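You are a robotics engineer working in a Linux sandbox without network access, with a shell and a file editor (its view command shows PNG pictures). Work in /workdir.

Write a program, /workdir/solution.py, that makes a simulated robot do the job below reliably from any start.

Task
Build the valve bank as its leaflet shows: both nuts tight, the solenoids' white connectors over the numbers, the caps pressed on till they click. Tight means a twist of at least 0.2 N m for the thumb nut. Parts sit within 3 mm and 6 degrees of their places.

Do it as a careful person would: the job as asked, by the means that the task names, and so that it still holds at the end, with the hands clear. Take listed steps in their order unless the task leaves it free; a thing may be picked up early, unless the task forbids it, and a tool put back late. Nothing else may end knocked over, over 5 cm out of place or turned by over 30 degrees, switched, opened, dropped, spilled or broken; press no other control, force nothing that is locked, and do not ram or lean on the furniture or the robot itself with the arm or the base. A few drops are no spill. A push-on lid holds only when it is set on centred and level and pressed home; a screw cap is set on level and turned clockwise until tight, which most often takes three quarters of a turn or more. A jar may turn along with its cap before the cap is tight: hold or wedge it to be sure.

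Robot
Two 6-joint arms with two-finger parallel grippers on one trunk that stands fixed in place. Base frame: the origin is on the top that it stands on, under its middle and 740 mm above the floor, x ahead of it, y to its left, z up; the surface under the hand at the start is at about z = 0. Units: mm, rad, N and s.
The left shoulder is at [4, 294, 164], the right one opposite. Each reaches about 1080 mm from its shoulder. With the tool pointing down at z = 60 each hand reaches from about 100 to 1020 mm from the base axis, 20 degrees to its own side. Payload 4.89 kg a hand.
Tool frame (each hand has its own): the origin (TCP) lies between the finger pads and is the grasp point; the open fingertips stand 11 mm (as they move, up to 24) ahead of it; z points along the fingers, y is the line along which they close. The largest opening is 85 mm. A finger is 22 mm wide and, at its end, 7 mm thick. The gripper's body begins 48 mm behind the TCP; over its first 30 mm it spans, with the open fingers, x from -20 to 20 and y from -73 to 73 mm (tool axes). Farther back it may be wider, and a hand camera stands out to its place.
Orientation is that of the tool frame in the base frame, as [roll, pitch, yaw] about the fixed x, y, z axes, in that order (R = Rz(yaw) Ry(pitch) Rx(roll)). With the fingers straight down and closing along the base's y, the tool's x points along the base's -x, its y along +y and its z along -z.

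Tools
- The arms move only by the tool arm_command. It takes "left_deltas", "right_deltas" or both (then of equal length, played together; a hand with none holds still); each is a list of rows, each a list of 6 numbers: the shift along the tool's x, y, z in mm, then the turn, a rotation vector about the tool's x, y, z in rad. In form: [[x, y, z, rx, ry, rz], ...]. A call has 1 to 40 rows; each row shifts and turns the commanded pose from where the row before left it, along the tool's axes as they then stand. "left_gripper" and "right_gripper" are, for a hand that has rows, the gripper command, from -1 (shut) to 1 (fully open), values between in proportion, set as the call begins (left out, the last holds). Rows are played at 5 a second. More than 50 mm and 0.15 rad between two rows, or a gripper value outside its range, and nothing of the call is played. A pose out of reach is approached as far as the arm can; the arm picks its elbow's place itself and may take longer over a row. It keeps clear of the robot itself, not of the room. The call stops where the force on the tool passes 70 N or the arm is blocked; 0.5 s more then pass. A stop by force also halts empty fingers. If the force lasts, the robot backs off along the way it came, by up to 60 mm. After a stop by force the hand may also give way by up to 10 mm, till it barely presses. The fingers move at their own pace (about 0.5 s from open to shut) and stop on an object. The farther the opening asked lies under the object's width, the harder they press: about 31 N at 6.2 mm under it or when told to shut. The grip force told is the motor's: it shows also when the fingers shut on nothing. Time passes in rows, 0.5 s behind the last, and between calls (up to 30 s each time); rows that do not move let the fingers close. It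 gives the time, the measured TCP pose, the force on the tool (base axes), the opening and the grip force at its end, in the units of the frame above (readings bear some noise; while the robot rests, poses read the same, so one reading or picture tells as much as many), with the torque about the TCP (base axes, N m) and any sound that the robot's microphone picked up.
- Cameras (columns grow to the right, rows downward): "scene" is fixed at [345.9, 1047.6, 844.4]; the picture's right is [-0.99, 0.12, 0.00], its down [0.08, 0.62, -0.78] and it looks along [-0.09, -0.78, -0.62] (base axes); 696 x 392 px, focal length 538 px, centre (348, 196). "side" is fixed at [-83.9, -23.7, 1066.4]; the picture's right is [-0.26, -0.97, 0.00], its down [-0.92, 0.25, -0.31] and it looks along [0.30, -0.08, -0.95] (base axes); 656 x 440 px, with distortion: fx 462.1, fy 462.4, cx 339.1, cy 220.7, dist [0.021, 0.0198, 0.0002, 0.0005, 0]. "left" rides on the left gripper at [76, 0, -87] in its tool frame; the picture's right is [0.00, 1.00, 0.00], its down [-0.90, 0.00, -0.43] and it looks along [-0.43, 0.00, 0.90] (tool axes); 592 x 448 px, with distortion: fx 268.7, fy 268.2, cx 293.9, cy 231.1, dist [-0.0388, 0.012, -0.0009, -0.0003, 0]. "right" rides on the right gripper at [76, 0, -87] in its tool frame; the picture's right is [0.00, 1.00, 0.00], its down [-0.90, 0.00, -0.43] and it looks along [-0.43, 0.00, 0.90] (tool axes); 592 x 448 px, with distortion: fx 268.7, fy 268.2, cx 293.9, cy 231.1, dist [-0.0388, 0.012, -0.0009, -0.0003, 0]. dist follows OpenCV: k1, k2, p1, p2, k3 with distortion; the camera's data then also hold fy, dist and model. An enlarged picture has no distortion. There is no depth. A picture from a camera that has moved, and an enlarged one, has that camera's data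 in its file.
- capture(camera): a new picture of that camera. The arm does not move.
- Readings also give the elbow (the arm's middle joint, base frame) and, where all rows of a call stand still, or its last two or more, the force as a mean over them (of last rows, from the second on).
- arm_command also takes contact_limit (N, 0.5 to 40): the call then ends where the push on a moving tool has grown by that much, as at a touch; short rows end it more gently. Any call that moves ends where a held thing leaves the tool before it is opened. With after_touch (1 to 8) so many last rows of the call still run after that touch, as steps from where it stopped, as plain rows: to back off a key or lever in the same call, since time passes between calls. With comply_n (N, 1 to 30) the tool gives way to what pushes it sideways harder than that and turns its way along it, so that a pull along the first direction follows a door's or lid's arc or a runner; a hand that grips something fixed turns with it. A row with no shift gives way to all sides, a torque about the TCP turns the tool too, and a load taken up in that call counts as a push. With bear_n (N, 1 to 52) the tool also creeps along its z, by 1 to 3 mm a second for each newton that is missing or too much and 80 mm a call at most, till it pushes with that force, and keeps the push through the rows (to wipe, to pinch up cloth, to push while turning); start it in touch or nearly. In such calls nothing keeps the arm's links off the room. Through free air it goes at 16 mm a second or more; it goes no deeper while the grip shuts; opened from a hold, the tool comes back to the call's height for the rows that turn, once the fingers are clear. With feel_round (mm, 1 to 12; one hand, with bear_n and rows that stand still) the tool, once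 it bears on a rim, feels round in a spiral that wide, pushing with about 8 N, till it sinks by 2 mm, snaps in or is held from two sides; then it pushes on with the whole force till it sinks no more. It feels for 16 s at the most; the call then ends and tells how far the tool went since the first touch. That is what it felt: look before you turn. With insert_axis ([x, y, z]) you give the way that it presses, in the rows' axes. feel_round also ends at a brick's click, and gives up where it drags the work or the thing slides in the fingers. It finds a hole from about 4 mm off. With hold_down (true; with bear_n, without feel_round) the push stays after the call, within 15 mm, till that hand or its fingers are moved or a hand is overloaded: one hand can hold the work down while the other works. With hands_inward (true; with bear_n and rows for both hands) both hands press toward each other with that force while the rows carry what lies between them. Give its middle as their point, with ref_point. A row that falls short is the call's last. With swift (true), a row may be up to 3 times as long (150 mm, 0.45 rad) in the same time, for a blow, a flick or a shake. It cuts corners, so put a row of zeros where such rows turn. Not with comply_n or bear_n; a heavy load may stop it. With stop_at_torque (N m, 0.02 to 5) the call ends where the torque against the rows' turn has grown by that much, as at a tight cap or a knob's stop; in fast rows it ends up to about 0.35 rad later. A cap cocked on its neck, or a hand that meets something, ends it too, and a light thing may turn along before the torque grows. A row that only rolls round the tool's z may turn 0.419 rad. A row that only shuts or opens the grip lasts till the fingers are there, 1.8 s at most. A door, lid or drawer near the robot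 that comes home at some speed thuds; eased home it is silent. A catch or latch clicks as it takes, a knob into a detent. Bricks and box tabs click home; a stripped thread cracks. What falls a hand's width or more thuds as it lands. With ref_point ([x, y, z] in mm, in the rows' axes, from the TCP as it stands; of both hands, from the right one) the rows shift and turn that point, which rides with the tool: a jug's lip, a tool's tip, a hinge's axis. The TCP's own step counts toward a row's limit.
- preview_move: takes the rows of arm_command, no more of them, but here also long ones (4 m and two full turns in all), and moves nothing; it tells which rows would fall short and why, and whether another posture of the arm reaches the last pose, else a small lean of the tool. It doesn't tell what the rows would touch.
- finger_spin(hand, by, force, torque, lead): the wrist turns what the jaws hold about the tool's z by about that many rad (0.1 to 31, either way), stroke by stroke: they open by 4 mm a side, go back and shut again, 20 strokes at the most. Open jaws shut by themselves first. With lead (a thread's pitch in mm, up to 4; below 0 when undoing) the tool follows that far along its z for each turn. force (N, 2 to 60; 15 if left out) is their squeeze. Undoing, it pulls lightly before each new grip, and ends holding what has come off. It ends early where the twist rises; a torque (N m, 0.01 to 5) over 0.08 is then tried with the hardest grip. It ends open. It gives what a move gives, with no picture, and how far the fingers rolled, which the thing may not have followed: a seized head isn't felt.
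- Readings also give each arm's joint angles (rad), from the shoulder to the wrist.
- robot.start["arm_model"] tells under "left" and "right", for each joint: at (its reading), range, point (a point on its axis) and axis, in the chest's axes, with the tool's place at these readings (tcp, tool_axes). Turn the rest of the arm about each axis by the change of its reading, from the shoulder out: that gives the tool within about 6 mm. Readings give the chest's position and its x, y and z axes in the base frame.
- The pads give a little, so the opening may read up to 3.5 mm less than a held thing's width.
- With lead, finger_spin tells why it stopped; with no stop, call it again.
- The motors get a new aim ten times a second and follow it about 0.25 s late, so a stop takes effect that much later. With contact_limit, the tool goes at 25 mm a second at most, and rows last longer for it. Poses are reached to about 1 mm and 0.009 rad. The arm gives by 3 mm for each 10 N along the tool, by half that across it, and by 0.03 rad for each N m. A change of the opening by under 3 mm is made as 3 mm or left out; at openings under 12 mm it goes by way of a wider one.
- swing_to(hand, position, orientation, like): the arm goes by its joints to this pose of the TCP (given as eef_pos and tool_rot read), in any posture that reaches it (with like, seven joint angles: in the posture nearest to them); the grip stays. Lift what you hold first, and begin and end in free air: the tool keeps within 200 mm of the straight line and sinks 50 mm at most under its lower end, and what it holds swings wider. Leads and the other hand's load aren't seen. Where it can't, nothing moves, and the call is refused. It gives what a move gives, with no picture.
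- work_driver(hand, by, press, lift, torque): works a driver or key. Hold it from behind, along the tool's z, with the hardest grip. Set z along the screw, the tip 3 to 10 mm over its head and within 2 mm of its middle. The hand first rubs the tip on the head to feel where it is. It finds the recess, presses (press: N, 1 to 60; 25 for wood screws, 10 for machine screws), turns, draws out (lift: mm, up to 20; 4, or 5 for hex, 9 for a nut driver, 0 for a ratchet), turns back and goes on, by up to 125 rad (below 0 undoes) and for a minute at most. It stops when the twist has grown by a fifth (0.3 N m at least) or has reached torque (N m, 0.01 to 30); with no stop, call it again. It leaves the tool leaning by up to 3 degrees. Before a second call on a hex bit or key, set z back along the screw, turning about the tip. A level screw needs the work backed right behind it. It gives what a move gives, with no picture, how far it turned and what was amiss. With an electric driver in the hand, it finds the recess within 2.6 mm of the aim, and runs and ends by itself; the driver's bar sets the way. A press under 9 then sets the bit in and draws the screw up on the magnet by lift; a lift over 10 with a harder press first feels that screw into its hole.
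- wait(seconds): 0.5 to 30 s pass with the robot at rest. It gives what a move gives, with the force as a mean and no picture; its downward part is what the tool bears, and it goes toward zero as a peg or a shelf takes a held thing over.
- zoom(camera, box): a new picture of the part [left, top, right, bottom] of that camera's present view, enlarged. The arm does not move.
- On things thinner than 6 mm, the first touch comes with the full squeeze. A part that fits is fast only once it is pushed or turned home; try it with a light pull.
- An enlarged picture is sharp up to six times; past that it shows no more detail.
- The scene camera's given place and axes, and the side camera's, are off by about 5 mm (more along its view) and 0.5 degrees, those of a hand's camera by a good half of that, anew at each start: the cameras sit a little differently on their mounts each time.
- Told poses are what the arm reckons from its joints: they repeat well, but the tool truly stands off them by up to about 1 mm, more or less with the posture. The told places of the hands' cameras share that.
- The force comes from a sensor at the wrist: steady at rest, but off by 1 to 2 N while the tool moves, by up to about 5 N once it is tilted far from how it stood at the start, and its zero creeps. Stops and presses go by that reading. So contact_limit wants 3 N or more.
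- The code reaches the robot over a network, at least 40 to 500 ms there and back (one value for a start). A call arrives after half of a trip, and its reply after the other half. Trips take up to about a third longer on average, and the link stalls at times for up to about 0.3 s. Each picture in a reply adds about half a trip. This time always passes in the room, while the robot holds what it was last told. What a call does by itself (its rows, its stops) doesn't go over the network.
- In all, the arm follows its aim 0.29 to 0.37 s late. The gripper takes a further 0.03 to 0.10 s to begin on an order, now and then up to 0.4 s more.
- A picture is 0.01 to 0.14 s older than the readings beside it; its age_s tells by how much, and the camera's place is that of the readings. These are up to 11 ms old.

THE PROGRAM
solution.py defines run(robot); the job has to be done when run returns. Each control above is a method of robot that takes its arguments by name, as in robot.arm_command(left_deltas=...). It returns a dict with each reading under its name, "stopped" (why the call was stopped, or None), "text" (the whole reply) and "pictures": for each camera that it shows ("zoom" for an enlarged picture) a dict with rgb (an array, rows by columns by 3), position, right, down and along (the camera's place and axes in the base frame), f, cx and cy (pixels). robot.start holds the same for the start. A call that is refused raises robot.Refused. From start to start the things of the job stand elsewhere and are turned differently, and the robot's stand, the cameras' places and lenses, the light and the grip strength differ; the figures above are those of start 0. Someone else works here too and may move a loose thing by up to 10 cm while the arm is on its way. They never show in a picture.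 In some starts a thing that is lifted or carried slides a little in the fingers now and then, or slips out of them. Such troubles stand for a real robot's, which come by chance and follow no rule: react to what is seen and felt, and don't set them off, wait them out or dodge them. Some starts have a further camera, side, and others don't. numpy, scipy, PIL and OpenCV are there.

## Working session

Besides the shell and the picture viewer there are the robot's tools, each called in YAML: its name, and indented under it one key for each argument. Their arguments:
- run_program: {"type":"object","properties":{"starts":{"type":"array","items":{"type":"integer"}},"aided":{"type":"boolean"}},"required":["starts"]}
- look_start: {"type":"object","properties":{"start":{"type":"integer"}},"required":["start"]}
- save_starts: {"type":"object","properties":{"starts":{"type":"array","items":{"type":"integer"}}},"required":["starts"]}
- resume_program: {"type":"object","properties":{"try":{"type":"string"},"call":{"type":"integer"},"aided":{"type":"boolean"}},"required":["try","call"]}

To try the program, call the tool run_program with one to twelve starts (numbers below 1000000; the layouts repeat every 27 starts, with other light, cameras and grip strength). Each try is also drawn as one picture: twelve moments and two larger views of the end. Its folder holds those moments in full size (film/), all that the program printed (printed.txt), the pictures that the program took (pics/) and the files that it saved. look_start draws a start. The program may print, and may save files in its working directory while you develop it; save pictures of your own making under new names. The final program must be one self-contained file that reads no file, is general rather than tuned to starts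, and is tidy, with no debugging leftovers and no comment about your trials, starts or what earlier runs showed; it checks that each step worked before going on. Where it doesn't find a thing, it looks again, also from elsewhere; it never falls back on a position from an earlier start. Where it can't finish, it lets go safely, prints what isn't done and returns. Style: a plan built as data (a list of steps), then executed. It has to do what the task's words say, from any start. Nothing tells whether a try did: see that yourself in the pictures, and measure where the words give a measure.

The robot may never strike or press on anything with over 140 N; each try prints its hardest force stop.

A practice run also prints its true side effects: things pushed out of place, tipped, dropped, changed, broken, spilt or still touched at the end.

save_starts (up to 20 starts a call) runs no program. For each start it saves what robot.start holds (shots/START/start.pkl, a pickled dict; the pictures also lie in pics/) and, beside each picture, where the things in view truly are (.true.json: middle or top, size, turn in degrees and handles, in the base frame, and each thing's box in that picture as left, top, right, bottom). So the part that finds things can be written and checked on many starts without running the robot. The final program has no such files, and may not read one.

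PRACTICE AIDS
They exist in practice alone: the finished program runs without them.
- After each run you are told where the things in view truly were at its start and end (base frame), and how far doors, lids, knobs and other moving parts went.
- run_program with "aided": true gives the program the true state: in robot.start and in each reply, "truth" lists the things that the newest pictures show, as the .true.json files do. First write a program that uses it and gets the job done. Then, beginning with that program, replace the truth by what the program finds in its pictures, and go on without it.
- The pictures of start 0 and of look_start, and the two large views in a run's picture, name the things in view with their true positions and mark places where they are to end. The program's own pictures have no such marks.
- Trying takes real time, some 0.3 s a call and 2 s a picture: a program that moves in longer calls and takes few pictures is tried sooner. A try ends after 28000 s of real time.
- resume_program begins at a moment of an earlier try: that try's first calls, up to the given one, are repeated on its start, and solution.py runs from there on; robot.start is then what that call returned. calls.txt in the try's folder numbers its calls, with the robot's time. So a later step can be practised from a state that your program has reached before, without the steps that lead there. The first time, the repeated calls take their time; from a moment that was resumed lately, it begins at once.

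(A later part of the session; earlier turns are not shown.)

```bash
cd /workdir; cat src/a_base.py src/b_shapes.py src/c_view.py
```

```text
"""Builds the valve bank of the leaflet with a two-armed robot.

The program surveys the bench with the hand cameras, reads the solenoids' order off
the leaflet, writes the job down as a list of steps and carries them out. Poses are
4x4 matrices in the base frame; units are mm, rad and N.
"""
import copy
import itertools
from collections import namedtuple
from dataclasses import dataclass
from functools import cached_property
from operator import attrgetter

import cv2
import numpy as np
from scipy.spatial.transform import Rotation

PI = np.pi
UP = np.array([0.0, 0.0, 1.0])


class Trouble(Exception):
    """A move or a check went wrong; the step may be tried again."""


class NoRoute(Trouble):
    """A pose cannot be got to; nothing has moved."""


# ---------------------------------------------------------------- poses

def shift(x=0.0, y=0.0, z=0.0):
    pose = np.eye(4)
    pose[:3, 3] = x, y, z
    return pose


def turn(x=0.0, y=0.0, z=0.0):
    pose = np.eye(4)
    pose[:3, :3] = cv2.Rodrigues(np.array([x, y, z], float))[0]
    return pose


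def twist(step):
    """The pose of a shift followed by a rotation vector."""
    return shift(*step[:3]) @ turn(*step[3:])


def untwist(pose):
    return np.r_[pose[:3, 3], Rotation.from_matrix(pose[:3, :3]).as_rotvec()]


def inverse(pose):
    back = np.eye(4)
    back[:3, :3] = pose[:3, :3].T
    back[:3, 3] = -pose[:3, :3].T @ pose[:3, 3]
    return back


def apply(pose, points):
    return np.asarray(points, float) @ pose[:3, :3].T + pose[:3, 3]


def heading(pose):
    return np.arctan2(pose[1, 0], pose[0, 0])


def wrap(angle):
    return (angle + PI) % (2 * PI) - PI


def norm(vectors):
    return np.linalg.norm(vectors, axis=-1)


def apart(first, second):
    """How far two poses lie apart, in mm; a turn counts as it moves a point 50 mm out."""
    return norm(untwist(inverse(first) @ second) * [1, 1, 1, 50, 50, 50])


def hand_pose(position, yaw=0.0, lean=0.0):
    """Fingers down, the camera looking toward `yaw`; `lean` raises them that way."""
    return shift(*position) @ turn(z=yaw) @ turn(y=PI - lean)


# ---------------------------------------------------------------- shapes

Box = namedtuple('Box', 'low high colour')
Rod = namedtuple('Rod', 'radius bottom top colour x y', defaults=(0.0, 0.0))
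Circle = namedtuple('Circle', 'radius z x y', defaults=(0.0, 0.0))


def box(length, width, bottom, top, colour, x=0.0, y=0.0):
    return Box(np.array([x - length / 2, y - width / 2, bottom]),
               np.array([x + length / 2, y + width / 2, top]), colour)


def ring(radius, z, x, y, count):
    """Points on a level circle, and its tangents there."""
    angle = np.arange(count) * 2 * PI / count
    c, s = np.cos(angle), np.sin(angle)
    return np.c_[x + radius * c, y + radius * s, np.full(count, z)], np.c_[-s, c, 0 * c]


def line(start, end, spacing):
    """Points on a straight edge, its corners left out, and its direction there."""
    start, end = np.asarray(start, float), np.asarray(end, float)
    length = norm(end - start)
    count = max(2, int(length / spacing))
    share = (np.arange(count)[:, None] + 1) / (count + 1)
    return start + share * (end - start), np.tile((end - start) / length, (count, 1))


def hull_points(solid):
    if isinstance(solid, Box):
        return np.array(list(itertools.product(*zip(solid.low, solid.high))))
    return np.vstack([ring(solid.radius, z, solid.x, solid.y, 16)[0]
                      for z in (solid.bottom, solid.top)])


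def blocks(solid, points, eye):
    """Which of the points the solid hides from the eye."""
    skin = 0.25
    way = eye - points
    way = np.where(np.abs(way) < 1e-9, 1e-9, way)
    if isinstance(solid, Box):
        a, b = (solid.low + skin - points) / way, (solid.high - skin - points) / way
        enter, leave = np.minimum(a, b).max(1), np.maximum(a, b).min(1)
    else:
        a = (solid.bottom + skin - points[:, 2]) / way[:, 2]
        b = (solid.top - skin - points[:, 2]) / way[:, 2]
        out, flat = points[:, :2] - [solid.x, solid.y], way[:, :2]
        square = (flat ** 2).sum(1)
        middle = -(out * flat).sum(1) / square
        spread = middle ** 2 - ((out ** 2).sum(1) - (solid.radius - skin) ** 2) / square
        half = np.where(spread > 0, np.sqrt(np.abs(spread)), -1.0)
        enter = np.maximum(np.minimum(a, b), middle - half)
        leave = np.minimum(np.maximum(a, b), middle + half)
    return (enter < leave) & (leave > 0) & (enter < 1)


def solid_gap(solid, points):
    """How far the points lie outside the solid; below zero inside it."""
    if isinstance(solid, Box):
        over = np.maximum(solid.low - points, points - solid.high)
    else:
        z = points[..., 2]
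        over = np.stack([norm(points[..., :2] - [solid.x, solid.y]) - solid.radius,
                         np.maximum(solid.bottom - z, z - solid.top)], -1)
    return norm(np.maximum(over, 0)) + np.minimum(over.max(-1), 0)


class Shape:
    """Boxes and upright rods in a frame of their own. Circles are further edges, as of holes."""

    def __init__(self, solids, circles=(), spacing=2.0):
        self.solids, self.circles, self.spacing = list(solids), list(circles), spacing
        self.hulls = [hull_points(solid) for solid in self.solids]
        self.corners = np.vstack(self.hulls)
        self.middle = (self.corners.min(0) + self.corners.max(0)) / 2
        self.radius = norm(self.corners - self.middle).max()

    @cached_property
    def creases(self):
        pieces = [self._circle(circle.radius, circle.z, circle) for circle in self.circles]
        for solid, corners in zip(self.solids, self.hulls):
            if isinstance(solid, Rod):
                pieces += [self._circle(solid.radius, z, solid) for z in (solid.bottom, solid.top)]
            else:
                pieces += [line(a, b, self.spacing) for a, b in itertools.combinations(corners, 2)
                           if (a != b).sum() == 1]
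        return pieces

    @cached_property
    def skin(self):
        """Points all over its outside."""
        edges = [points[::6] for points, _ in self.creases[len(self.circles):]]
        return np.vstack([self.corners[::1 + len(self.corners) // 40], *edges])

    def _circle(self, radius, z, where):
        return ring(radius, z, where.x, where.y, int(max(24, 2 * PI * radius / self.spacing)))

    def gap(self, points):
        return np.min([solid_gap(solid, points) for solid in self.solids], axis=0)

    def hides(self, points, eye):
        return np.any([blocks(solid, points, eye) for solid in self.solids], axis=0)

    def far_to_near(self, eye):
        """The solids' numbers, in an order in which later ones hide earlier ones."""
        low = np.array([hull.min(0) for hull in self.hulls])
        high = np.array([hull.max(0) for hull in self.hulls])
        before = (((low[:, None] >= high) & (eye > high)) | ((high[:, None] <= low) & (eye < low))).any(2)
        return np.argsort(before.sum(1) - before.sum(0))

    def edges(self, eye):
        """The creases and outlines that are seen from the eye: points and tangents."""
        pieces = list(self.creases)
        for rod in self.solids:
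            if isinstance(rod, Rod):
                out = eye[:2] - [rod.x, rod.y]
                if norm(out) > rod.radius * 1.5:
                    for sign in (-1, 1):
                        angle = np.arctan2(out[1], out[0]) + sign * np.arccos(rod.radius / norm(out))
                        x, y = rod.x + rod.radius * np.cos(angle), rod.y + rod.radius * np.sin(angle)
                        pieces.append(line([x, y, rod.bottom], [x, y, rod.top], self.spacing))
        points, tangents = (np.vstack(part) for part in zip(*pieces))
        seen = ~self.hides(points, eye)
        return points[seen], tangents[seen]


# ---------------------------------------------------------------- pictures

class View:
    """A picture with its camera. `mount` is the camera's true pose in its `told` one."""

    def __init__(self, picture, told, mount):
        self.rgb = np.ascontiguousarray(picture['rgb'][..., :3])
        self.told, self.pose = told, told @ mount
        self.focal = np.array([picture['f'], picture.get('fy', picture['f'])], float)
        self.centre = np.array([picture['cx'], picture['cy']], float) - 0.5
        self.lens = np.array(picture.get('dist', np.zeros(5)), float)
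        self.size = np.array(self.rgb.shape[1::-1])
        self.smooth = cv2.GaussianBlur(self.rgb.astype(np.float32), (0, 0), 0.8)
        self.screens = []

    @cached_property
    def grain(self):
        """The slope that noise alone gives the picture, as `nearest_edges` measures it."""
        root = np.sqrt(self.smooth + 8)
        return np.median(norm(root[:, 2:] - root[:, :-2]))

    @property
    def eye(self):
        return self.pose[:3, 3]

    def pixels(self, points):
        """Where points of the camera's frame show; far outside if they are not ahead."""
        ahead = points[..., 2] > 5
        depth = np.where(ahead, points[..., 2], 1.0)
        x, y = points[..., 0] / depth, points[..., 1] / depth
        k1, k2, p1, p2, k3 = self.lens
        r2 = x * x + y * y
        gain = 1 + r2 * (k1 + r2 * (k2 + r2 * k3))
        bent = np.stack([x * gain + 2 * p1 * x * y + p2 * (r2 + 2 * x * x),
                         y * gain + p1 * (r2 + 2 * y * y) + 2 * p2 * x * y], -1)
        return np.where((ahead & (r2 < 4))[..., None], bent * self.focal + self.centre, -1e4)

    def project(self, points):
        return self.pixels(apply(inverse(self.pose), points))

    def inside(self, pixels, border=2):
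        return ((pixels >= border) & (pixels < self.size - 1 - border)).all(-1)

    def screened(self, points):
        """Which points lie behind the things that are known to stand in the way."""
        hidden = np.zeros(len(points), bool)
        for shape, pose in self.screens:
            back = inverse(pose)
            hidden |= shape.hides(apply(back, points), apply(back, self.eye))
        return hidden

    def on_level(self, pixel, z):
        """Where the ray through a pixel meets the level plane at height z."""
        flat = (np.asarray(pixel, float) - self.centre) / self.focal
        flat = cv2.undistortPoints(flat.reshape(1, 1, 2), np.eye(3), self.lens).ravel()
        ray = self.pose[:3, :3] @ np.r_[flat, 1.0]
        return self.eye + ray * (z - self.eye[2]) / min(ray[2], -1e-6)

    def scale(self, point):
        """Pixels to the mm at a point."""
        return self.focal[0] / max(apply(inverse(self.pose), point)[2], 5.0)

    def sample(self, pixels, image=None):
        pixels = pixels.astype(np.float32)
        return cv2.remap(self.smooth if image is None else image, pixels[..., 0], pixels[..., 1],
                         cv2.INTER_LINEAR, borderMode=cv2.BORDER_REPLICATE)


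def outline(view, shape, placed):
    """The visible edges of a shape at `placed` (camera frame): points, pixels, normals."""
    points, tangents = shape.edges(inverse(placed)[:3, 3])
    pixels = view.pixels(apply(placed, points))
    along = view.pixels(apply(placed, points + 0.1 * tangents)) - pixels
    keep = view.inside(pixels) & ~view.screened(apply(view.pose @ placed, points))
    normals = along[:, ::-1] * [1, -1] / (norm(along)[:, None] + 1e-9)
    return points[keep], pixels[keep], normals[keep]


def nearest_edges(view, pixels, normals, reach):
    """How far along its normal each pixel has an edge of the picture, and how strong."""
    count = int(np.ceil(reach)) + 2
    steps = np.arange(-count, count + 1.0)
    across = pixels[:, None] + steps[None, :, None] * normals[:, None]
    along = normals[:, None, ::-1] * [1.5, -1.5]
    profile = np.sqrt(sum(view.sample(across + k * along) for k in (-1, 0, 1)) / 3 + 8)
    slope = norm(profile[:, 2:] - profile[:, :-2])
    before, here, after = slope[:, :-2], slope[:, 1:-1], slope[:, 2:]
    steps = steps[2:-2]
    merit = np.where((here >= before) & (here > after), np.sqrt(here), 0)
    merit = merit * np.exp(-(steps / reach) ** 2)
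    best = np.arange(len(pixels)), merit.argmax(1)
    bend = np.minimum(before[best] - 2 * here[best] + after[best], -1e-6)
    fine = np.clip(0.5 * (before[best] - after[best]) / bend, -0.5, 0.5)
    return steps[best[1]] + fine, np.where(merit[best] > 0, here[best], 0)


Fit = namedtuple('Fit', 'values support count')
EDGE_CONTRAST = 0.3
FINE_REACHES = (3, 2, 1.5, 1, 0.7, 0.7)


def fit_edges(views, shape, place, spreads, reaches):
    """Fits a shape's edges to pictures.

    `place(values, view)` gives the shape's pose in a view's camera frame. The values begin
    at zero and are expected within `spreads`. Edges are sought within each of `reaches`
    (mm) in turn. The support is the share of the visible edges that the pictures show.
    """
    spreads = np.asarray(spreads, float)
    values, support, count = np.zeros(len(spreads)), 0.0, 0
    for reach in reaches:
        slopes, gaps, strengths, tolerances = [], [], [], []
        for view in views:
            placed = place(values, view)
            points, pixels, normals = outline(view, shape, placed)
            if len(points) < 8:
                continue
            scale = view.focal[0] / apply(placed, points)[:, 2].mean()
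            span = max(reach * scale, 2.0)
            gap, strength = nearest_edges(view, pixels, normals, span)
            nudged = [view.pixels(apply(place(values + nudge, view), points))
                      for nudge in np.diag(spreads * 1e-3)]
            slopes.append(np.stack([((n - pixels) * normals).sum(1) * 1e3 for n in nudged], 1))
            gaps.append(gap)
            strengths.append(strength)
            tolerances.append(np.full(len(gap), span / 4))
        if not gaps:
            return Fit(values, 0.0, 0)
        slope, gap, strength, tolerance = map(np.concatenate, (slopes, gaps, strengths, tolerances))
        trust = np.clip(strength / EDGE_CONTRAST - 0.7, 0, 2) / tolerance ** 2 / 8
        step = np.zeros(len(spreads))
        for _ in range(6):
            weight = trust / (1 + ((gap - slope @ step) / tolerance) ** 2)
            step = np.linalg.solve(slope.T * weight @ slope + np.eye(len(step)),
                                   slope.T @ (weight * gap) - values / spreads)
        values = values + step * spreads
        close = np.abs(gap - slope @ step) < 2 * tolerance
        support, count = np.mean(close & (strength > EDGE_CONTRAST)), len(gap)
    return Fit(values, support, count)



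def refine(views, shape, pose, spreads, reaches):
    """Fits a shape that is near a pose. `spreads` are for base x, y, z and turns about them."""
    middle = shift(*apply(pose, shape.middle))

    def moved(values):
        return middle @ twist(values) @ inverse(middle) @ pose

    fit = fit_edges(views, shape, lambda values, view: inverse(view.pose) @ moved(values),
                    np.maximum(spreads, 1e-4), reaches)
    return moved(fit.values), fit
```

```bash
cd /workdir; cat src/d_kin.py src/e_room.py src/f_arm.py
```

```text
# ---------------------------------------------------------------- the robot's build

SIDES = {'left': 1, 'right': -1}
SHOULDER_HEIGHT, SHOULDER_OFFSET, ELBOW_OFFSET, WRIST_OFFSET = 164.0, 138.0, 131.0, 127.0
UPPER_ARM, FOREARM, WRIST_LINK, HAND_LENGTH = 425.0, 392.0, 100.0, 242.0
JOINT_LOW = np.array([-2.9, -1.6, 0.15, -1.1, 0.3, -3.0])
JOINT_HIGH = np.array([2.9, 1.9, 2.82, 4.7, 2.84, 3.0])
FULL_OPENING = 85.0


def arm_foot(side):
    return np.array([60.0, 420.0 * side, 0.0])


def tip_ahead(opening):
    """How far the fingertips stand ahead of the TCP: they swing on links."""
    link = 57.15
    return 24.3 - link + np.sqrt(link ** 2 - (opening / 2 - 6) ** 2)


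def forward(side, joints):
    """For rows of joint angles: the tool's poses, and the links as (start, end, radius)."""
    q = np.atleast_2d(joints).T[..., None]
    out = np.hstack([np.cos(q[0]), -side * np.sin(q[0]), 0 * q[0]])
    inner = side * np.cross(out, UP)
    foot = arm_foot(side) + 0 * out
    shoulder = foot + SHOULDER_HEIGHT * UP + SHOULDER_OFFSET * inner
    upper = np.sin(q[1]) * out + np.cos(q[1]) * UP
    elbow = shoulder + UPPER_ARM * upper - ELBOW_OFFSET * inner
    wrist = elbow + FOREARM * (np.sin(q[1] + q[2]) * out + np.cos(q[1] + q[2]) * UP)
    pitch = q[1] + q[2] - q[3]
    link = np.cos(pitch) * out - np.sin(pitch) * UP
    knee = wrist + WRIST_OFFSET * inner
    centre = knee + WRIST_LINK * link
    z = np.cos(q[4]) * inner - np.sin(q[4]) * (np.sin(pitch) * out + np.cos(pitch) * UP)
    x = side * np.sin(q[5]) * np.cross(z, link) - np.cos(q[5]) * link
    poses = np.tile(np.eye(4), (len(out), 1, 1))
    poses[:, :3] = np.stack([x, np.cross(z, x), z, centre + HAND_LENGTH * z], -1)
    links = [(foot, foot + 183 * UP, 60), (shoulder - 100 * inner, shoulder + 20 * inner, 60),
             (shoulder, shoulder + 400 * upper, 50), (elbow + 20 * inner, elbow + 140 * inner, 55),
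             (elbow, wrist, 38), (wrist - 20 * inner, knee, 40),
             (knee - 10 * link, centre + 10 * link, 40), (centre - 20 * z, centre + 105 * z, 40)]
    return poses, links


def solve_joints(side, pose):
    """The joint angles for a tool pose, elbow up; None where there are none."""
    z = pose[:3, 2]
    centre = pose[:3, 3] - HAND_LENGTH * z - arm_foot(side)
    offset = SHOULDER_OFFSET - ELBOW_OFFSET + WRIST_OFFSET
    distance = norm(centre[:2])
    if distance < offset + 20:
        return None
    bearing = np.arctan2(centre[1], centre[0]) + side * np.arcsin(offset / distance)
    out = np.array([np.cos(bearing), np.sin(bearing), 0.0])
    inner = side * np.array([out[1], -out[0], 0.0])
    pitch = np.arctan2(-z @ out, -z[2])
    reach = centre @ out - WRIST_LINK * np.cos(pitch)
    rise = centre[2] - SHOULDER_HEIGHT + WRIST_LINK * np.sin(pitch)
    cosine = (reach ** 2 + rise ** 2 - UPPER_ARM ** 2 - FOREARM ** 2) / (2 * UPPER_ARM * FOREARM)
    if abs(cosine) > 1:
        return None
    elbow = np.arccos(cosine)
    lift = np.arctan2(reach, rise) - np.arctan2(FOREARM * np.sin(elbow), UPPER_ARM + FOREARM * cosine)
    link = np.cos(pitch) * out - np.sin(pitch) * UP
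    roll = np.arctan2(side * pose[:3, 0] @ np.cross(z, link), -pose[:3, 0] @ link)
    joints = np.array([wrap(-side * bearing), lift, elbow, lift + elbow - pitch,
                       np.arccos(np.clip(inner @ z, -1, 1)), roll])
    return joints if ((JOINT_LOW < joints) & (joints < JOINT_HIGH)).all() else None


def finger_balls(opening):
    """Balls (x, y, z, radius) that cover the fingers and their links, in the tool's frame."""
    tip, half = tip_ahead(opening), opening / 2
    knuckle = np.array([0, half + 19, tip - 51, 13])
    crank = np.array([0, 51 + opening / 10, -62 - opening / 4, 13])
    one = [[x, half + 4, tip - 4, 4.5] for x in (-7, 0, 7)]
    one += [[x, half + 6, tip - back, 6.5] for x in (-5, 5) for back in (12, 22, 32)]
    one += [[x, half + 6, tip - 45, 10] for x in (-5, 5)]
    one += [knuckle + share * (crank - knuckle) for share in (0, 1 / 3, 2 / 3, 1)]
    return np.vstack([one, np.array(one) * [1, -1, 1, 1]])


HAND_BALLS = np.array(
    [[0, y, z, 21] for y in (-17, 17) for z in (-68, -88)]
    + [[*point, 14] for point in ring(25, -112, 0, 0, 8)[0]]
    + [[-44, y, z, 14] for y in (-6, 6) for z in (-93, -109)]
    + [[81, 0, -98, 20], [55, 0, -114, 9]], float)



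# ---------------------------------------------------------------- clearance and routes

MAST_POLE = (np.array([[0.0, 0.0, 106.0]]), np.array([[-165.0, 0.0, 850.0]]), 20)
MAST_FOOT = Shape([Rod(55, 0, 40, 'grey'), Rod(45, 40, 90, 'grey'), box(185, 50, 90, 106, 'grey', x=-17.5)])
PARKED = np.array([1.5, 0.0, 0.38, 0.38, PI / 2, 0.0])
# The distances (mm) that the robot's controller keeps between its own links.
OWN_MARGINS, OTHER_POST_MARGIN, OTHER_ARM_MARGIN = (42, 30, 42), 18, 45
POLE_MARGIN, POLE_ARM_MARGIN = 10, 24
JOINT_MARGINS = np.array([0.02, 0.02, 0.18, 0.02, 0.02, 0.02])


def capsule_gap(points, capsule):
    start, end, radius = capsule
    start, span = start[:, None], (end - start)[:, None]
    share = np.clip(((points - start) * span).sum(-1) / (span * span).sum(-1), 0, 1)
    return norm(points - start - share[..., None] * span) - radius


def capsule_balls(capsules):
    centres, radii = [], []
    for start, end, radius in capsules:
        share = np.linspace(0, 1, int(norm(end[0] - start[0]) / 30) + 2)
        centres.append(start[:, None] + share[None, :, None] * (end - start)[:, None])
        radii.append(np.full(len(share), radius))
    return np.hstack(centres), np.concatenate(radii)


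def riding_balls(poses, balls):
    return balls[:, :3] @ poses[:, :3, :3].transpose(0, 2, 1) + poses[:, None, :3, 3], balls[:, 3]


def arm_capsules(side, joints):
    """An arm at rest as capsules, the last one round its whole hand."""
    poses, links = forward(side, joints)
    tool, along = poses[:, :3, 3], poses[:, :3, 2]
    return links + [(tool - 100 * along, tool - 60 * along, 100)]


def rod_between(start, end, radius):
    """A capsule as a shape with its pose."""
    length = norm(end - start)
    cuts = np.linspace(-0.6 * radius, length + 0.6 * radius, int(length / 80) + 2)
    pose = shift(*start)
    pose[:3, :3] = Rotation.align_vectors([end - start], [UP])[0].as_matrix()
    return Shape([Rod(radius, a, b, 'grey') for a, b in zip(cuts, cuts[1:])]), pose


def arm_screens(side, joints):
    """What of an arm may stand between a camera and the bench."""
    return [rod_between(start[0], end[0], radius + 10) for start, end, radius in forward(side, joints)[1]]


def shape_gap(centres, shape, pose):
    """The distance of points from a shape; infinite for those that are far from it."""
    gap = np.full(centres.shape[:-1], np.inf)
    near = norm(centres - apply(pose, shape.middle)) < shape.radius + 120
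    if near.any():
        gap[near] = shape.gap(apply(inverse(pose), centres[near]))
    return gap


@dataclass
class Room:
    """What one arm has to keep clear of, with its fingers at `opening` and holding `load`."""
    side: int
    other: np.ndarray
    things: list
    bounds: np.ndarray
    opening: float
    load: np.ndarray = None
    floor: float = 0.0
    finger_margin: float = 1.5
    body_margin: float = 7.0
    slack: float = 0.0

    def gaps(self, joints):
        """The room (mm) left beyond each margin: a row for each pair that might meet."""
        joints = np.asarray(joints)
        poses, links = forward(self.side, joints)
        groups = {'arm': capsule_balls(links[1:5]), 'wrist': capsule_balls(links[5:]),
                  'hand': riding_balls(poses, HAND_BALLS),
                  'fingers': riding_balls(poses, finger_balls(self.opening))}
        if self.load is not None:
            groups['load'] = riding_balls(poses, np.c_[self.load, np.zeros(len(self.load))])
        post, *others = arm_capsules(-self.side, self.other)
        gaps = list(50 * np.minimum(joints - JOINT_LOW - JOINT_MARGINS, JOINT_HIGH - joints - 0.02).T)
        for name, (centres, radii) in groups.items():
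            guards = [(post, OTHER_POST_MARGIN), (MAST_POLE, POLE_ARM_MARGIN if name == 'arm' else POLE_MARGIN)]
            guards += [(capsule, OTHER_ARM_MARGIN) for capsule in others]
            guards += zip(links, OWN_MARGINS) if name != 'arm' else []
            fine = name in ('fingers', 'load')
            margin = self.finger_margin if fine else self.body_margin
            each = [capsule_gap(centres, capsule) - (self.body_margin if name == 'load' else kept)
                    for capsule, kept in guards]
            each += [shape_gap(centres, *thing) - margin
                     for thing in self.things + [(MAST_FOOT, np.eye(4))]]
            for axis in (0, 1):
                each += [centres[..., axis] - self.bounds[0, axis] - margin,
                         self.bounds[1, axis] - centres[..., axis] - margin]
            each.append(centres[..., 2] - (self.floor if fine else margin))
            gaps.append((np.array(each) - radii).min(-1))
        return np.vstack(gaps)

    def crowding(self, poses):
        """For each tool pose how near it comes to things; infinite if too near or out of reach."""
        solved = [solve_joints(self.side, pose) for pose in poses]
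        reached = np.array([joints is not None for joints in solved], bool)
        costs = np.full(len(solved), np.inf)
        if reached.any():
            gaps = self.gaps([joints for joints in solved if joints is not None])
            costs[reached] = np.where(gaps < -self.slack, np.inf, np.exp(-np.abs(gaps) / 8)).sum(0)
        return costs

    def routes(self, start, goal):
        """Yields clear routes, each a list of joint angles, the plainest first.

        A gap that is too small at an end of the route may stay as small on the way.
        """
        least = np.minimum(self.gaps([start, goal]).min(1, keepdims=True) - 2, 0)

        def is_clear(a, b):
            path = np.linspace(a, b, int(np.abs(b - a).max() / 0.03) + 2)
            return all((self.gaps(part) >= least).all() for part in (path[::6], path))

        def raised(joints, height):
            return solve_joints(self.side, shift(z=height) @ forward(self.side, joints)[0][0])

        def detours():
            yield []
            for height in (30, 80, 160, 280):
                yield [raised((start + goal) / 2, height)]
                yield [raised(start, height), raised(goal, height)]
            chance = np.random.default_rng(0)
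            for attempt in range(400):
                vias = np.linspace(start, goal, 3 + attempt % 2)[1:-1]
                stray = chance.normal(size=vias.shape) * [0.4, 0.4, 0.5, 0, 0, 0.6]
                stray[:, 3] = stray[:, 1] + stray[:, 2]
                yield list(np.clip(vias + stray * min(0.4 + attempt / 60, 1.5), JOINT_LOW, JOINT_HIGH))

        for vias in detours():
            route = [start, *vias, goal]
            if all(via is not None for via in vias) and all(map(is_clear, route, route[1:])):
                yield route


# ---------------------------------------------------------------- one arm

ROW_SHIFT, ROW_TURN, ROWS_A_SECOND, ROWS_A_CALL = 49.0, 0.148, 5, 40
GIVE = 0.3  # mm that the arm yields along the tool for each N
CAMERA_IN_TOOL = shift(76, 0, -87) @ turn(y=-0.4445) @ turn(z=PI / 2)


def rows_through(poses):
    return np.array([untwist(inverse(a) @ b) for a, b in zip(poses, poses[1:])])


def hand_shape(opening):
    """Boxes round the gripper, in the tool's frame: what it hides from its camera."""
    tip, half = tip_ahead(opening), opening / 2
    solids = [box(46, 150, -110, -54, 'grey')]
    for side in (-1, 1):
        solids += [box(24, 11, tip - 40, tip + 1, 'grey', y=side * (half + 4.5)),
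                   box(24, 18, tip - 46, tip - 16, 'grey', y=side * (half + 9)),
                   box(40, 60, -50, tip - 36, 'grey', y=side * (half + 28))]
    return Shape(solids, spacing=100)


class Arm:
    """One arm with its gripper and camera. `aim` follows the commanded pose."""

    def __init__(self, robot, name):
        self.robot, self.name, self.side = robot, name, SIDES[name]
        self.readings = robot.start
        self.aim = self.pose
        self.mount = np.eye(4)
        self.heard = []
        self.camera = self.look()

    def reading(self, key):
        return self.readings[f'{self.name}_{key}']

    @property
    def pose(self):
        pose = shift(*self.reading('eef_pos'))
        pose[:3, :3] = Rotation.from_euler('xyz', self.reading('tool_rot')).as_matrix()
        return pose

    @property
    def joints(self):
        return np.delete(self.reading('joint angles'), 2)

    @property
    def opening(self):
        return self.reading('width')

    @property
    def push(self):
        """The force with which something below bears against the tool."""
        return self.reading('wrist_force')[2]

    def play(self, rows, opening=None, **options):
        """Plays rows; returns why they were stopped, or None."""
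        options[f'{self.name}_deltas'] = np.asarray(rows, float).tolist()
        if opening is not None:
            options[f'{self.name}_gripper'] = float(np.clip(2 * opening / FULL_OPENING - 1, -1, 1))
        self.readings = self.robot.arm_command(**options)
        self.heard.append(str(self.readings.get('heard')))
        for row in rows:
            self.aim = self.aim @ twist(row)
        off = untwist(inverse(self.aim) @ self.pose)
        if self.readings['stopped'] or norm(off[:3]) > 2.5 or norm(off[3:]) > 0.025:
            self.aim = self.pose
        return self.readings['stopped']

    def follow(self, rows, goal, opening=None):
        """Plays rows through free air, and checks that the tool arrives."""
        for first in range(0, len(rows), ROWS_A_CALL):
            stopped = self.play(rows[first:first + ROWS_A_CALL], opening)
            if stopped:
                raise Trouble(f'the {self.name} arm was stopped: {stopped}')
        off = untwist(inverse(goal) @ self.pose)
        if norm(off[:3]) > 7 or norm(off[3:]) > 0.05:
            raise Trouble(f'the {self.name} arm fell {norm(off[:3]):.0f} mm short')

    def rows_to(self, goal, speed):
        step = untwist(inverse(self.aim) @ goal)
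        longest = min(speed / ROWS_A_SECOND, ROW_SHIFT)
        count = int(max(norm(step[:3]) / longest, norm(step[3:]) / ROW_TURN)) + 1
        return rows_through([self.aim @ twist(step * k / count) for k in range(count + 1)])

    def glide(self, goal, speed=200, opening=None):
        """Goes straight to a pose through free air."""
        self.follow(self.rows_to(goal, speed), goal, opening)

    def probe(self, goal, force, speed=25, opening=None):
        """Goes straight toward a pose, gently; returns whether it met something."""
        rows = self.rows_to(goal, speed)
        for first in range(0, len(rows), ROWS_A_CALL):
            stopped = self.play(rows[first:first + ROWS_A_CALL], opening, contact_limit=force)
            if stopped and 'as much as was asked' not in stopped:
                raise Trouble(f'the {self.name} arm was stopped: {stopped}')
            if stopped:
                return True
        return False

    def settle(self, goal, within=0.35, turn_within=0.012, tries=4):
        """Takes out what is left between the measured pose and the goal, across and in turn."""
        for _ in range(tries):
            off = untwist(inverse(self.pose) @ goal)
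            if norm(off[:2]) < within and abs(off[5]) < turn_within:
                return
            self.glide(self.aim @ twist(0.6 * off))

    def bear(self, force, **options):
        """Pushes along the fingers with a force and eases off; returns the pose that it got to."""
        stopped = self.play(np.zeros((5, 6)), bear_n=force, **options)
        pose, give = self.pose, GIVE * max(self.push, 0)
        if stopped and 'feel_round' not in options:
            raise Trouble(f'the {self.name} arm was stopped: {stopped}')
        if give > 1.5:
            self.play([[0, 0, 1 - give, 0, 0, 0]])
        self.aim = self.pose
        return pose @ shift(z=give / 10)

    def withdraw(self, distance, speed=100):
        """Draws back along the fingers, out of touch."""
        stopped = self.play(self.rows_to(self.aim @ shift(z=-distance), speed))
        self.aim = self.pose
        if stopped:
            raise Trouble(f'the {self.name} arm was stopped: {stopped}')

    def grip(self, opening):
        self.play([np.zeros(6)], opening)

    def accepts(self, poses):
        """Whether the robot's own check lets the tool pass through these poses."""
        chosen = np.unique(np.linspace(0, len(poses) - 1, ROWS_A_CALL).round().astype(int))
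        rows = rows_through([self.aim] + [poses[index] for index in chosen])
        try:
            reply = self.robot.preview_move(**{f'{self.name}_deltas': rows.tolist()})
        except self.robot.Refused:
            return True
        return 'fall short' not in reply['text']

    def poses_between(self, start, goal):
        """Tool poses a row apart, on the way on which all joints turn evenly."""
        for count in itertools.count(1):
            poses = forward(self.side, np.linspace(start, goal, count + 1))[0]
            rows = rows_through(poses)
            if norm(rows[:, :3]).max() < ROW_SHIFT - 5 and norm(rows[:, 3:]).max() < ROW_TURN - 0.015:
                return list(poses[1:])

    def travel(self, goal, room, opening=None):
        """Goes to a pose by a route that is clear in the room."""
        joints = solve_joints(self.side, goal)
        if joints is None:
            raise NoRoute(f'a pose is out of the {self.name} arm\'s reach')
        for route in itertools.islice(room.routes(self.joints, joints), 4):
            legs = [self.poses_between(a, b) for a, b in zip(route, route[1:])]
            if self.accepts(sum(legs, [])):
                for poses in legs:
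                    rows = np.vstack([self.rows_to(poses[0], np.inf), *rows_through(poses)])
                    self.follow(rows, poses[-1], opening)
                return
        raise NoRoute(f'the {self.name} arm finds no clear route')

    def own_screens(self, pose, opening):
        joints = solve_joints(self.side, pose)
        return [(hand_shape(opening), pose)] + ([] if joints is None else arm_screens(self.side, joints)[:5])

    def view_from(self, pose):
        """The camera as it would stand with the open hand at a pose."""
        view = copy.copy(self.camera)
        view.pose = pose @ CAMERA_IN_TOOL @ self.mount
        view.screens = self.own_screens(pose, FULL_OPENING)
        return view

    def look(self, points=None):
        """A picture of the hand's camera; enlarged round the points, if any are given."""
        if points is None:
            picture = self.robot.capture(camera=self.name)['pictures'][self.name]
        else:
            pixels, size = self.view_from(self.pose).project(points), self.camera.size
            low, high = pixels.min(0), pixels.max(0)
            half = size / 2 * np.clip(((high - low) / size).max(), 1 / 6, 1)
            middle = np.clip((low + high) / 2, half, size - half)
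            part = np.r_[middle - half, middle + half].round().astype(int).tolist()
            picture = self.robot.zoom(camera=self.name, box=part)['pictures']['zoom']
        view = View(picture, self.pose @ CAMERA_IN_TOOL, self.mount)
        view.screens = self.own_screens(self.pose, self.opening)
        return view
```

```bash
cd /workdir; cat src/g_things.py src/h_chart.py
```

```text
# ---------------------------------------------------------------- the things of the job

STATIONS, STUDS = (-52.0, 0.0, 52.0), (-100.0, 100.0)
DECK, BAR_TOP, STEM_TOP = 45.0, 57.7, 99.0

# The manifold's x runs from station 1 to station 3; its numbers and ports are on its -y side.
MANIFOLD = Shape([box(290, 90, 0, 6, 'black'), box(236, 56, 6, DECK, 'steel')],
                 [Circle(10.4, DECK - 1, x) for x in STATIONS], spacing=4)
FITTINGS = Shape([box(22, 15, 14, 30, 'brass', x=129), box(18, 18, 12, 30, 'steel', x=-127)]
                 + [box(17, 14, 12, 29, 'blue', x, -35) for x in STATIONS]
                 + [Rod(4, DECK, 66, 'steel', x) for x in STUDS])

# The leaflet's x runs along its foot, its y up the sheet. Two of its pictures are landmarks:
# the cap, and the bank from above, onto which ABOVE_PANEL maps the manifold's frame.
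LEAFLET_SLOPE = shift(z=6) @ turn(x=PI / 3)
ABOVE_PANEL = shift(150.5, 64) @ np.diag([0.314, 0.314, 0, 1])
LEAFLET = Shape([box(420, 300, -3, 0, 'white', y=150), box(91, 28, 0, 0.3, 'black', 150.5, 64),
                 box(21, 24, 0, 0.3, 'yellow', -14.5, 124.5)], spacing=5)
LEAFLET_STAND = Shape([box(426, 304, -200, 1, 'any', y=150)])
CARTON_HEIGHT, CARTON_DEPTH = 135.0, 260.0


Pinch = namedtuple('Pinch', 'point yaw width')
ROUND = 24


@dataclass(eq=False)
class Kind:
    """A kind of loose thing.

    `attitudes` are the ways it can rest, the proper one first. `spins` is how often it looks
    alike in one turn about its z. `pinches` are where the fingers may take it, the best first.
    """
    name: str
    shape: Shape
    colour: str
    count: int
    attitudes: list
    spins: int
    pinches: tuple = ()

    def resting(self, attitude):
        """The pose in which it rests so on the origin."""
        middle = apply(attitude, self.shape.middle)
        return shift(-middle[0], -middle[1], -apply(attitude, self.shape.corners)[:, 2].min()) @ attitude

    def plain(self, pose):
        """A pose as `identify` would give it: a round thing's spin about its own axis is left out."""
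        if self.spins != ROUND:
            return pose
        axis = pose[:3, 2]
        yaw = np.arctan2(axis[1], axis[0]) if abs(axis[2]) < 0.99 else 0.0
        return shift(*pose[:3, 3]) @ turn(z=yaw) @ turn(y=np.arccos(np.clip(axis[2], -1, 1)))

    def alike(self, pose):
        """The poses, turned about the upright, that cannot be told from this one."""
        spins = self.spins if abs(pose[2, 2]) > 0.99 else 1
        return [pose @ turn(z=2 * PI * k / spins) for k in range(spins)]


@dataclass(eq=False)
class Part:
    """A loose thing; `merit` is how well it was recognised."""
    kind: Kind
    pose: np.ndarray
    merit: float = 1.0

    @property
    def middle(self):
        return apply(self.pose, self.kind.shape.middle)

    @property
    def corners(self):
        return apply(self.pose, self.kind.shape.corners)

    @property
    def thing(self):
        return self.kind.shape, self.pose

    @property
    def frame(self):
        """Points that frame it in a picture, with some room round it."""
        return np.vstack([self.corners + 6 * way for way in np.r_[np.eye(3), -np.eye(3)]])

    def refit(self, view, across, up=0.0):
        """Its pose as a close picture shows it, expected within so many mm; and the fit."""
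        spin = 0.06 * (len(self.kind.alike(self.pose)) < ROUND)
        return refine([view], self.kind.shape, self.pose, (across, across, up, 0, 0, spin), FINE_REACHES)


UPRIGHT, UPENDED, LYING = np.eye(4), turn(y=PI), turn(y=PI / 2)
REST_HEIGHT = 14.0
CARTRIDGE = Kind('cartridge', Shape([Rod(10, 0, 23, 'brass'), Rod(14, 23, 27, 'brass'),
                                     Rod(6, 27, 66.5, 'steel'), Rod(4, 66.5, 75.7, 'steel')],
                                    [Circle(10, 5.4), Circle(2.6, 77)]),
                 'brass', 3, [UPRIGHT, turn(y=1.765), turn(y=1.4)], ROUND,
                 (Pinch((0, 0, 35.5), 0, 12), Pinch((0, 0, 43), 0, 12)))
BAR = Kind('clamp bar', Shape([box(232, 36, 0, 8, 'blue')], [Circle(6.4, 8, x) for x in STATIONS]
                              + [Circle(4.2, 8, x) for x in STUDS], spacing=3),
           'blue', 1, [UPRIGHT], 2, tuple(Pinch((x, 0, 4), 0, 36) for x in (0, 26, -26)))
NUT = Kind('thumb nut', Shape([Rod(7, 0, 6.4, 'brass'), Rod(12.4, 6.4, 17, 'brass'), Rod(11.7, 17, 18, 'brass')],
                              [Circle(4.25, 18), Circle(4.25, 0)]),
           'brass', 2, [UPRIGHT, turn(y=0.85), LYING, UPENDED], ROUND, (Pinch((0, 0, 12), 0, 25),))
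CAP = Kind('cap', Shape([Rod(9.5, 0, 15, 'yellow')], [Circle(4.2, 0)]),
           'yellow', 3, [UPRIGHT, LYING, UPENDED], ROUND, (Pinch((0, 0, 8.5), 0, 19),))
SOLENOIDS = [Kind(f'{colour} solenoid',
                  Shape([box(30, 34, 0, 32, colour), box(20, 12, 6, 25, 'white', y=-23)],
                        [Circle(6.5, 32), Circle(6.5, 0)]),
                  colour, 1, [UPRIGHT, LYING, turn(x=-PI / 2), turn(x=PI / 2)], 1,
                  (Pinch((0, 0, 16), PI / 2, 30), Pinch((0, -6, 16), 0, 46),
                   Pinch((0, 11, 16), PI / 2, 30), Pinch((0, -11, 16), PI / 2, 30)))
             for colour in ('red', 'black', 'green')]
RACK = Kind('rack', Shape([box(170, 48, 0, 20, 'tan')], spacing=4), 'tan', 1, [UPRIGHT], 2)
BAR_REST = Kind('bar rest', Shape([box(12, 60, 0, REST_HEIGHT, 'tan', x) for x in (-75, 75)]
                                  + [box(138, 16, 0, 7, 'tan')], spacing=4), 'tan', 1, [UPRIGHT], 2)
PARTS = [BAR, CARTRIDGE, NUT, CAP, *SOLENOIDS]
KINDS = [BAR, RACK, BAR_REST, *PARTS[1:]]


# ---------------------------------------------------------------- finding things

# Hues (degrees) once the bench's own colour is divided out.
HUES = {'red': (-20, 15), 'tan': (15, 36.5), 'brass': (36.5, 46.7), 'yellow': (46.7, 65),
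        'green': (110, 165), 'blue': (218, 255)}
# A gleam can make brass look yellow, and the reverse.
KINDRED = {'brass': ('brass', 'yellow'), 'yellow': ('brass', 'yellow')}
LEAST_SATURATION, BLACK_LEVEL = 0.3, 0.5
CHART_CELLS, LEAST_MERIT = 800, 0.7
Guess = namedtuple('Guess', 'agreed area pose')
agreed = attrgetter('agreed')


def kindred(colour):
    return KINDRED.get(colour, (colour,))


def disc(radius):
    size = 2 * int(round(radius)) + 1
    return cv2.getStructuringElement(cv2.MORPH_ELLIPSE, (size, size))


def fill(canvas, cells, value):
    corners = cv2.convexHull(np.clip(cells * 16, -1e6, 1e6).astype(np.int32))
    cv2.fillConvexPoly(canvas, corners, value, shift=4)


class Chart:
    """A picture laid flat on the bench, with a mask for each colour.

    The colours of the view's screens, the things already known, are left out of the masks.
    `blind` marks where they, or the picture's border, may hide something.
    """

    def __init__(self, view, bench, white=None):
        self.view, self.eye = view, view.eye
        middle = view.on_level(view.size / 2, 0)
        self.cell = 0.9 * norm(middle - self.eye) / view.focal[0]
        self.origin = middle[:2] - self.cell * CHART_CELLS / 2
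        steps = np.arange(CHART_CELLS) * self.cell
        self.x, self.y = np.meshgrid(self.origin[0] + steps, self.origin[1] + steps)
        pixels = view.project(np.dstack([self.x, self.y, 0 * self.x]))
        outside = ~view.inside(pixels)
        self.blind = outside | self.shadow(view.screens, 2)
        bare = (~self.blind & (bench[0, 0] < self.x) & (self.x < bench[1, 0])
                & (bench[0, 1] < self.y) & (self.y < bench[1, 1]))
        rgb = view.sample(pixels) + 6
        if white is None:
            white = np.median(rgb[bare] if bare.sum() > 500 else rgb[~outside], axis=0)
        self.white = white
        hue, saturation, self.light = cv2.split(cv2.cvtColor(rgb / white, cv2.COLOR_RGB2HSV))
        hue = (hue + 30) % 360 - 30
        self.masks = {colour: (low < hue) & (hue <= high) & (saturation > LEAST_SATURATION) & ~outside
                      for colour, (low, high) in HUES.items()}
        # Black plastic is a little bluer than the bench, a shadow a little warmer.
        bluish = (rgb[..., 2] / white[2]) / (rgb[..., 1] / white[1]) - 1
        self.masks['black'] = (self.light < BLACK_LEVEL + np.minimum(1.5 * bluish, 0.1)) & (saturation < 0.4) & bare
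        self.erase(view.screens)

    def erase(self, things):
        """Takes the things' colours out of the masks."""
        self.agreements = {}
        for colour, mask in self.masks.items():
            mask &= ~self.shadow(things, 4, None if colour == 'black' else ('any', *kindred(colour)))

    def mask(self, colours):
        return np.any([self.masks[colour] for colour in colours], axis=0)

    def cells(self, points):
        """Where points show in the chart."""
        reach = self.eye[2] / np.maximum(self.eye[2] - points[..., 2:], 1.0)
        return (self.eye[:2] + (points[..., :2] - self.eye[:2]) * reach - self.origin) / self.cell

    def point(self, cell, z):
        """The point at height z that shows in a cell."""
        out = self.origin + np.asarray(cell) * self.cell - self.eye[:2]
        return np.r_[self.eye[:2] + out * (1 - z / self.eye[2]), z]

    def shadow(self, things, margin, colours=None):
        """The cells that the things' solids, or those of some colours, cover."""
        canvas = np.zeros((CHART_CELLS, CHART_CELLS), np.uint8)
        for shape, pose in things:
            for solid, hull in zip(shape.solids, shape.hulls):
                points = apply(pose, hull)
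                if (colours is None or solid.colour in colours) and points[:, 2].min() < self.eye[2]:
                    fill(canvas, self.cells(points), 1)
        return cv2.dilate(canvas, disc(margin / self.cell)) > 0

    def blobs(self, colours, width, least_area):
        """The middle cells of the patches of some colours that are so wide, the largest first."""
        mask = cv2.morphologyEx(self.mask(colours).astype(np.uint8), cv2.MORPH_OPEN,
                                disc(width / 2 / self.cell))
        _, _, stats, middles = cv2.connectedComponentsWithStats(mask)
        areas = stats[1:, cv2.CC_STAT_AREA] * self.cell ** 2
        return [middles[k + 1] for k in np.argsort(-areas) if areas[k] > least_area]

    def has(self, colours, cell):
        """Whether the masks of some colours still have something round a cell."""
        (left, top), (right, bottom) = (np.maximum(cell + way * 8 / self.cell, 0).astype(int) for way in (-1, 1))
        return self.mask(colours)[top:bottom, left:right].mean() > 0.2

    def agreement(self, colour):
        """What each cell says for a solid of a colour; for a grey one it can only speak against."""
        if colour not in self.agreements:
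            if colour in self.masks:
                covered = self.blind | self.mask(self.masks)
                votes = np.select([self.masks[colour], self.mask(kindred(colour)), covered], [1, 0.4, -0.2], -1)
            else:
                votes = -0.5 * self.mask(HUES)
            self.agreements[colour] = votes.astype(np.float32)
        return self.agreements[colour]

    def match(self, shape, pose, reach):
        """Slides a shape over the bench to where its colours agree best with the chart.

        `agreed` is the area (mm2) that agrees less that which doesn't, `area` its coloured area.
        """
        hulls = [self.cells(apply(pose, hull)) for hull in shape.hulls]
        low, high = np.vstack(hulls).min(0), np.vstack(hulls).max(0)
        slack = int(reach / self.cell) + 1
        low, high = np.floor(low).astype(int), np.ceil(high).astype(int) + 1
        if (high - low).max() > 2 * CHART_CELLS:
            return Guess(0.0, 1.0, pose)
        drawn = np.zeros((high - low)[::-1], np.uint8)
        colours = [solid.colour for solid in shape.solids]
        for index in shape.far_to_near(apply(inverse(pose), self.eye)):
            fill(drawn, hulls[index] - low, colours.index(colours[index]) + 1)
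        scores = sum(cv2.matchTemplate(window(self.agreement(colour), low - slack, high + slack),
                                       (drawn == colours.index(colour) + 1).astype(np.float32),
                                       cv2.TM_CCORR) for colour in set(colours))
        _, best, _, place = cv2.minMaxLoc(scores)
        z = apply(pose, shape.middle)[2]
        slide = (np.array(place) - slack) * self.cell * (1 - z / self.eye[2])
        coloured = np.isin(drawn, [k + 1 for k, colour in enumerate(colours) if colour in self.masks])
        return Guess(best * self.cell ** 2, (coloured.sum() + 1) * self.cell ** 2, shift(*slide) @ pose)

    def shows(self, shape, pose):
        """Near 1 where the shape's colours are there, near -1 where they are seen to be missing."""
        guess = self.match(shape, pose, 3)
        return guess.agreed / guess.area

    def placed(self, shape, pose, colour, cell):
        """The pose, shifted over the bench till the shape's solids of a colour show in a cell."""
        points = np.vstack([hull for solid, hull in zip(shape.solids, shape.hulls)
                            if solid.colour == colour])
        anchor = apply(pose, (points.min(0) + points.max(0)) / 2)
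        return shift(*(self.point(cell, anchor[2]) - anchor)) @ pose


def window(image, low, high):
    """A part of an image, which may reach over its border."""
    return cv2.warpAffine(image, np.float32([[1, 0, -low[0]], [0, 1, -low[1]]]), tuple(map(int, high - low)),
                          flags=cv2.INTER_NEAREST, borderValue=-0.2)


def best_supported(fits):
    """Of fits of a large shape, the pose that the pictures bear out best; None if none will do."""
    fits = [(fit.support, pose) for pose, fit in fits if fit.support > 0.5 and fit.count > 150]
    return max(fits, key=lambda each: each[0])[1] if fits else None


def find_manifold(charts):
    """The manifold's pose, perhaps end for end; None if it doesn't show."""
    fits = []
    for chart in charts:
        ahead = shift(*chart.view.on_level(chart.view.size * [0.5, 0.35], 0))
        pose = max((chart.match(MANIFOLD, ahead @ turn(z=yaw), 300)
                    for yaw in np.arange(60) * PI / 60), key=agreed).pose
        guess = max((chart.match(MANIFOLD, pose @ turn(z=yaw), 20) for yaw in (-0.025, 0, 0.025)),
                    key=agreed)
        fits.append(refine([chart.view], MANIFOLD, guess.pose, (8, 8, 0, 0, 0, 0.05), (8, 6, 4)))
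    return best_supported(fits)


def right_way_round(charts, pose):
    """Of the manifold's two ways round, that which has its silencer and ports where they show."""
    def shown(way):
        return sum((chart.masks[colour] & chart.shadow([(FITTINGS, way)], 1, [colour])).sum()
                   for chart in charts for colour in ('brass', 'blue'))

    return max((pose, pose @ turn(z=PI)), key=shown)


def lights_at(charts, points):
    """How light the charts show rows of points; masked where they don't show them."""
    lights = []
    for chart in charts:
        column, row = np.clip(chart.cells(points), 0, CHART_CELLS - 1).astype(int).transpose(2, 0, 1)
        lights.append(np.ma.masked_array(chart.light[row, column], chart.blind[row, column]))
    return np.ma.hstack(lights)


def find_leaflet(charts):
    """The leaflet's pose, found by its yellow cap and its dark view from above; or None."""
    panel = apply(ABOVE_PANEL, [[x, y, 0] for x in range(-120, 121, 30) for y in (-30, 0, 30)])
    paper = apply(ABOVE_PANEL, [[x, y, 0] for x in range(-120, 121, 30) for y in (-90, 90)])
    fits = []
    for chart in charts:
        for cell in chart.blobs(['yellow'], 8, 400):
            poses = [chart.placed(LEAFLET, turn(z=yaw) @ LEAFLET_SLOPE, 'yellow', cell)
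                     for yaw in np.linspace(-0.8, 0.8, 81) - PI / 2]
            dark, light = (lights_at(charts, np.array([apply(pose, points) for pose in poses]))
                           for points in (panel, paper))
            contrast = (light.mean(1) - 2 * light.std(1) - dark.mean(1)).filled(-1)
            fits.append(refine([each.view for each in charts], LEAFLET, poses[contrast.argmax()],
                               (8, 8, 0, 0, 0, 0.05), (12, 8, 6, 4)))
    return best_supported(fits)


def solenoid_order(view, sheet, white):
    """The solenoids that a picture of the leaflet shows at the stations; None if it is unclear."""
    square = np.dstack([*np.meshgrid(np.arange(-18.0, 19), np.arange(-15.0, 16)), np.zeros((31, 37))])
    order = []
    for x in STATIONS:
        rgb = view.sample(view.project(apply(sheet @ ABOVE_PANEL @ shift(x), square))) + 6
        hue, saturation, _ = cv2.split(cv2.cvtColor(rgb / white, cv2.COLOR_RGB2HSV))
        hue = (hue + 30) % 360 - 30
        shares = {colour: np.mean((HUES[colour][0] < hue) & (hue <= HUES[colour][1])
                                  & (saturation > LEAST_SATURATION)) for colour in ('red', 'green')}
        colour = max(shares, key=shares.get) if max(shares.values()) > 0.15 else 'black'
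        order += [kind for kind in SOLENOIDS if kind.colour == colour]
    return order if len(set(order)) == len(SOLENOIDS) else None


def find_cartons(charts):
    """How far ahead the row of cartons begins; None if it doesn't show."""
    fronts = []
    for chart in charts:
        card = (chart.masks['tan'] | chart.masks['brass']).astype(np.uint8)
        wide = cv2.morphologyEx(card, cv2.MORPH_OPEN, np.ones((int(90 / chart.cell),) * 2, np.uint8))
        wide = cv2.dilate(wide, np.ones((1, int(200 / chart.cell)), np.uint8))
        strip = cv2.morphologyEx(card, cv2.MORPH_OPEN, np.ones((int(40 / chart.cell), 1), np.uint8))
        _, labels = cv2.connectedComponents(strip)
        cartons = np.isin(labels, labels[(wide & strip) > 0])
        fronts += list(chart.x[0, cartons.argmax(1)[cartons.any(1)]])
    return np.percentile(fronts, 20) if fronts else None


def find_wall(charts, span):
    """Where, to the robot's right, the light bench ends at a dark wall; None if it doesn't show."""
    sides = np.arange(-450.0, -900.0, -4.0)
    points = np.dstack([*np.meshgrid(np.linspace(*span, 30), sides), np.zeros((len(sides), 30))])
    light = np.ma.log(np.ma.median(lights_at(charts, points), axis=1))
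    drops = (light[:-2] - light[2:]).filled(0)
    return sides[drops.argmax() + 1] if drops.max() > 0.15 else None


def rest_poses(kind, attitude):
    """The poses in which a kind of thing rests on the origin, turned all the way round."""
    spins = len(kind.alike(attitude))
    count = 1 if spins == ROUND else 24
    return [turn(z=2 * PI / spins * k / count) @ kind.resting(attitude) for k in range(count)]


def edge_evidence(view, shape, pose):
    """The length (mm) of a shape's edges that a picture shows, less that which it lacks."""
    _, pixels, normals = outline(view, shape, inverse(view.pose) @ pose)
    if len(pixels) == 0:
        return 0.0
    scale = view.scale(apply(pose, shape.middle))
    gaps, strengths = nearest_edges(view, pixels, normals, 2 * scale)
    there = np.clip(strengths / view.grain / 4 - 0.5, 0, 1) * (np.abs(gaps) < max(scale, 1.2))
    return (there - 0.55).sum() * shape.spacing


def identify(chart, cell, options):
    """The part that best explains a patch of colour, of the (kind, level) options; or None."""
    guesses = []
    for kind, level in options:
        for attitude in kind.attitudes:
            poses = [chart.placed(kind.shape, shift(z=level) @ pose, kind.colour, cell)
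                     for pose in rest_poses(kind, attitude)]
            matches = [chart.match(kind.shape, pose, 6 + kind.shape.radius / 3) for pose in poses]
            around = [each.agreed for each in matches]
            peaks = (around >= np.roll(around, 1)) & (around >= np.roll(around, -1))
            guesses += [(guess, kind) for guess in itertools.compress(matches, peaks)]
    guesses.sort(key=lambda each: -each[0].agreed)
    most, best, found = guesses[0][0].agreed, -np.inf, None
    for guess, kind in guesses[:20]:
        if guess.agreed > max(0.6 * most, 0.3 * guess.area):
            pose, _ = refine([chart.view], kind.shape, guess.pose, (3, 3, 0, 0, 0, 0.15), (3, 2, 1.5, 1))
            guess = chart.match(kind.shape, pose, 0)
            edges = edge_evidence(chart.view, kind.shape, pose) / np.sqrt(most) / 10
            score = guess.agreed / most + edges + 0.04 * (pose[2, 2] > 0.99)
            if score > best:
                best, found = score, Part(kind, pose, guess.agreed / guess.area + edges)
    return found if found and found.merit > LEAST_MERIT else None
```

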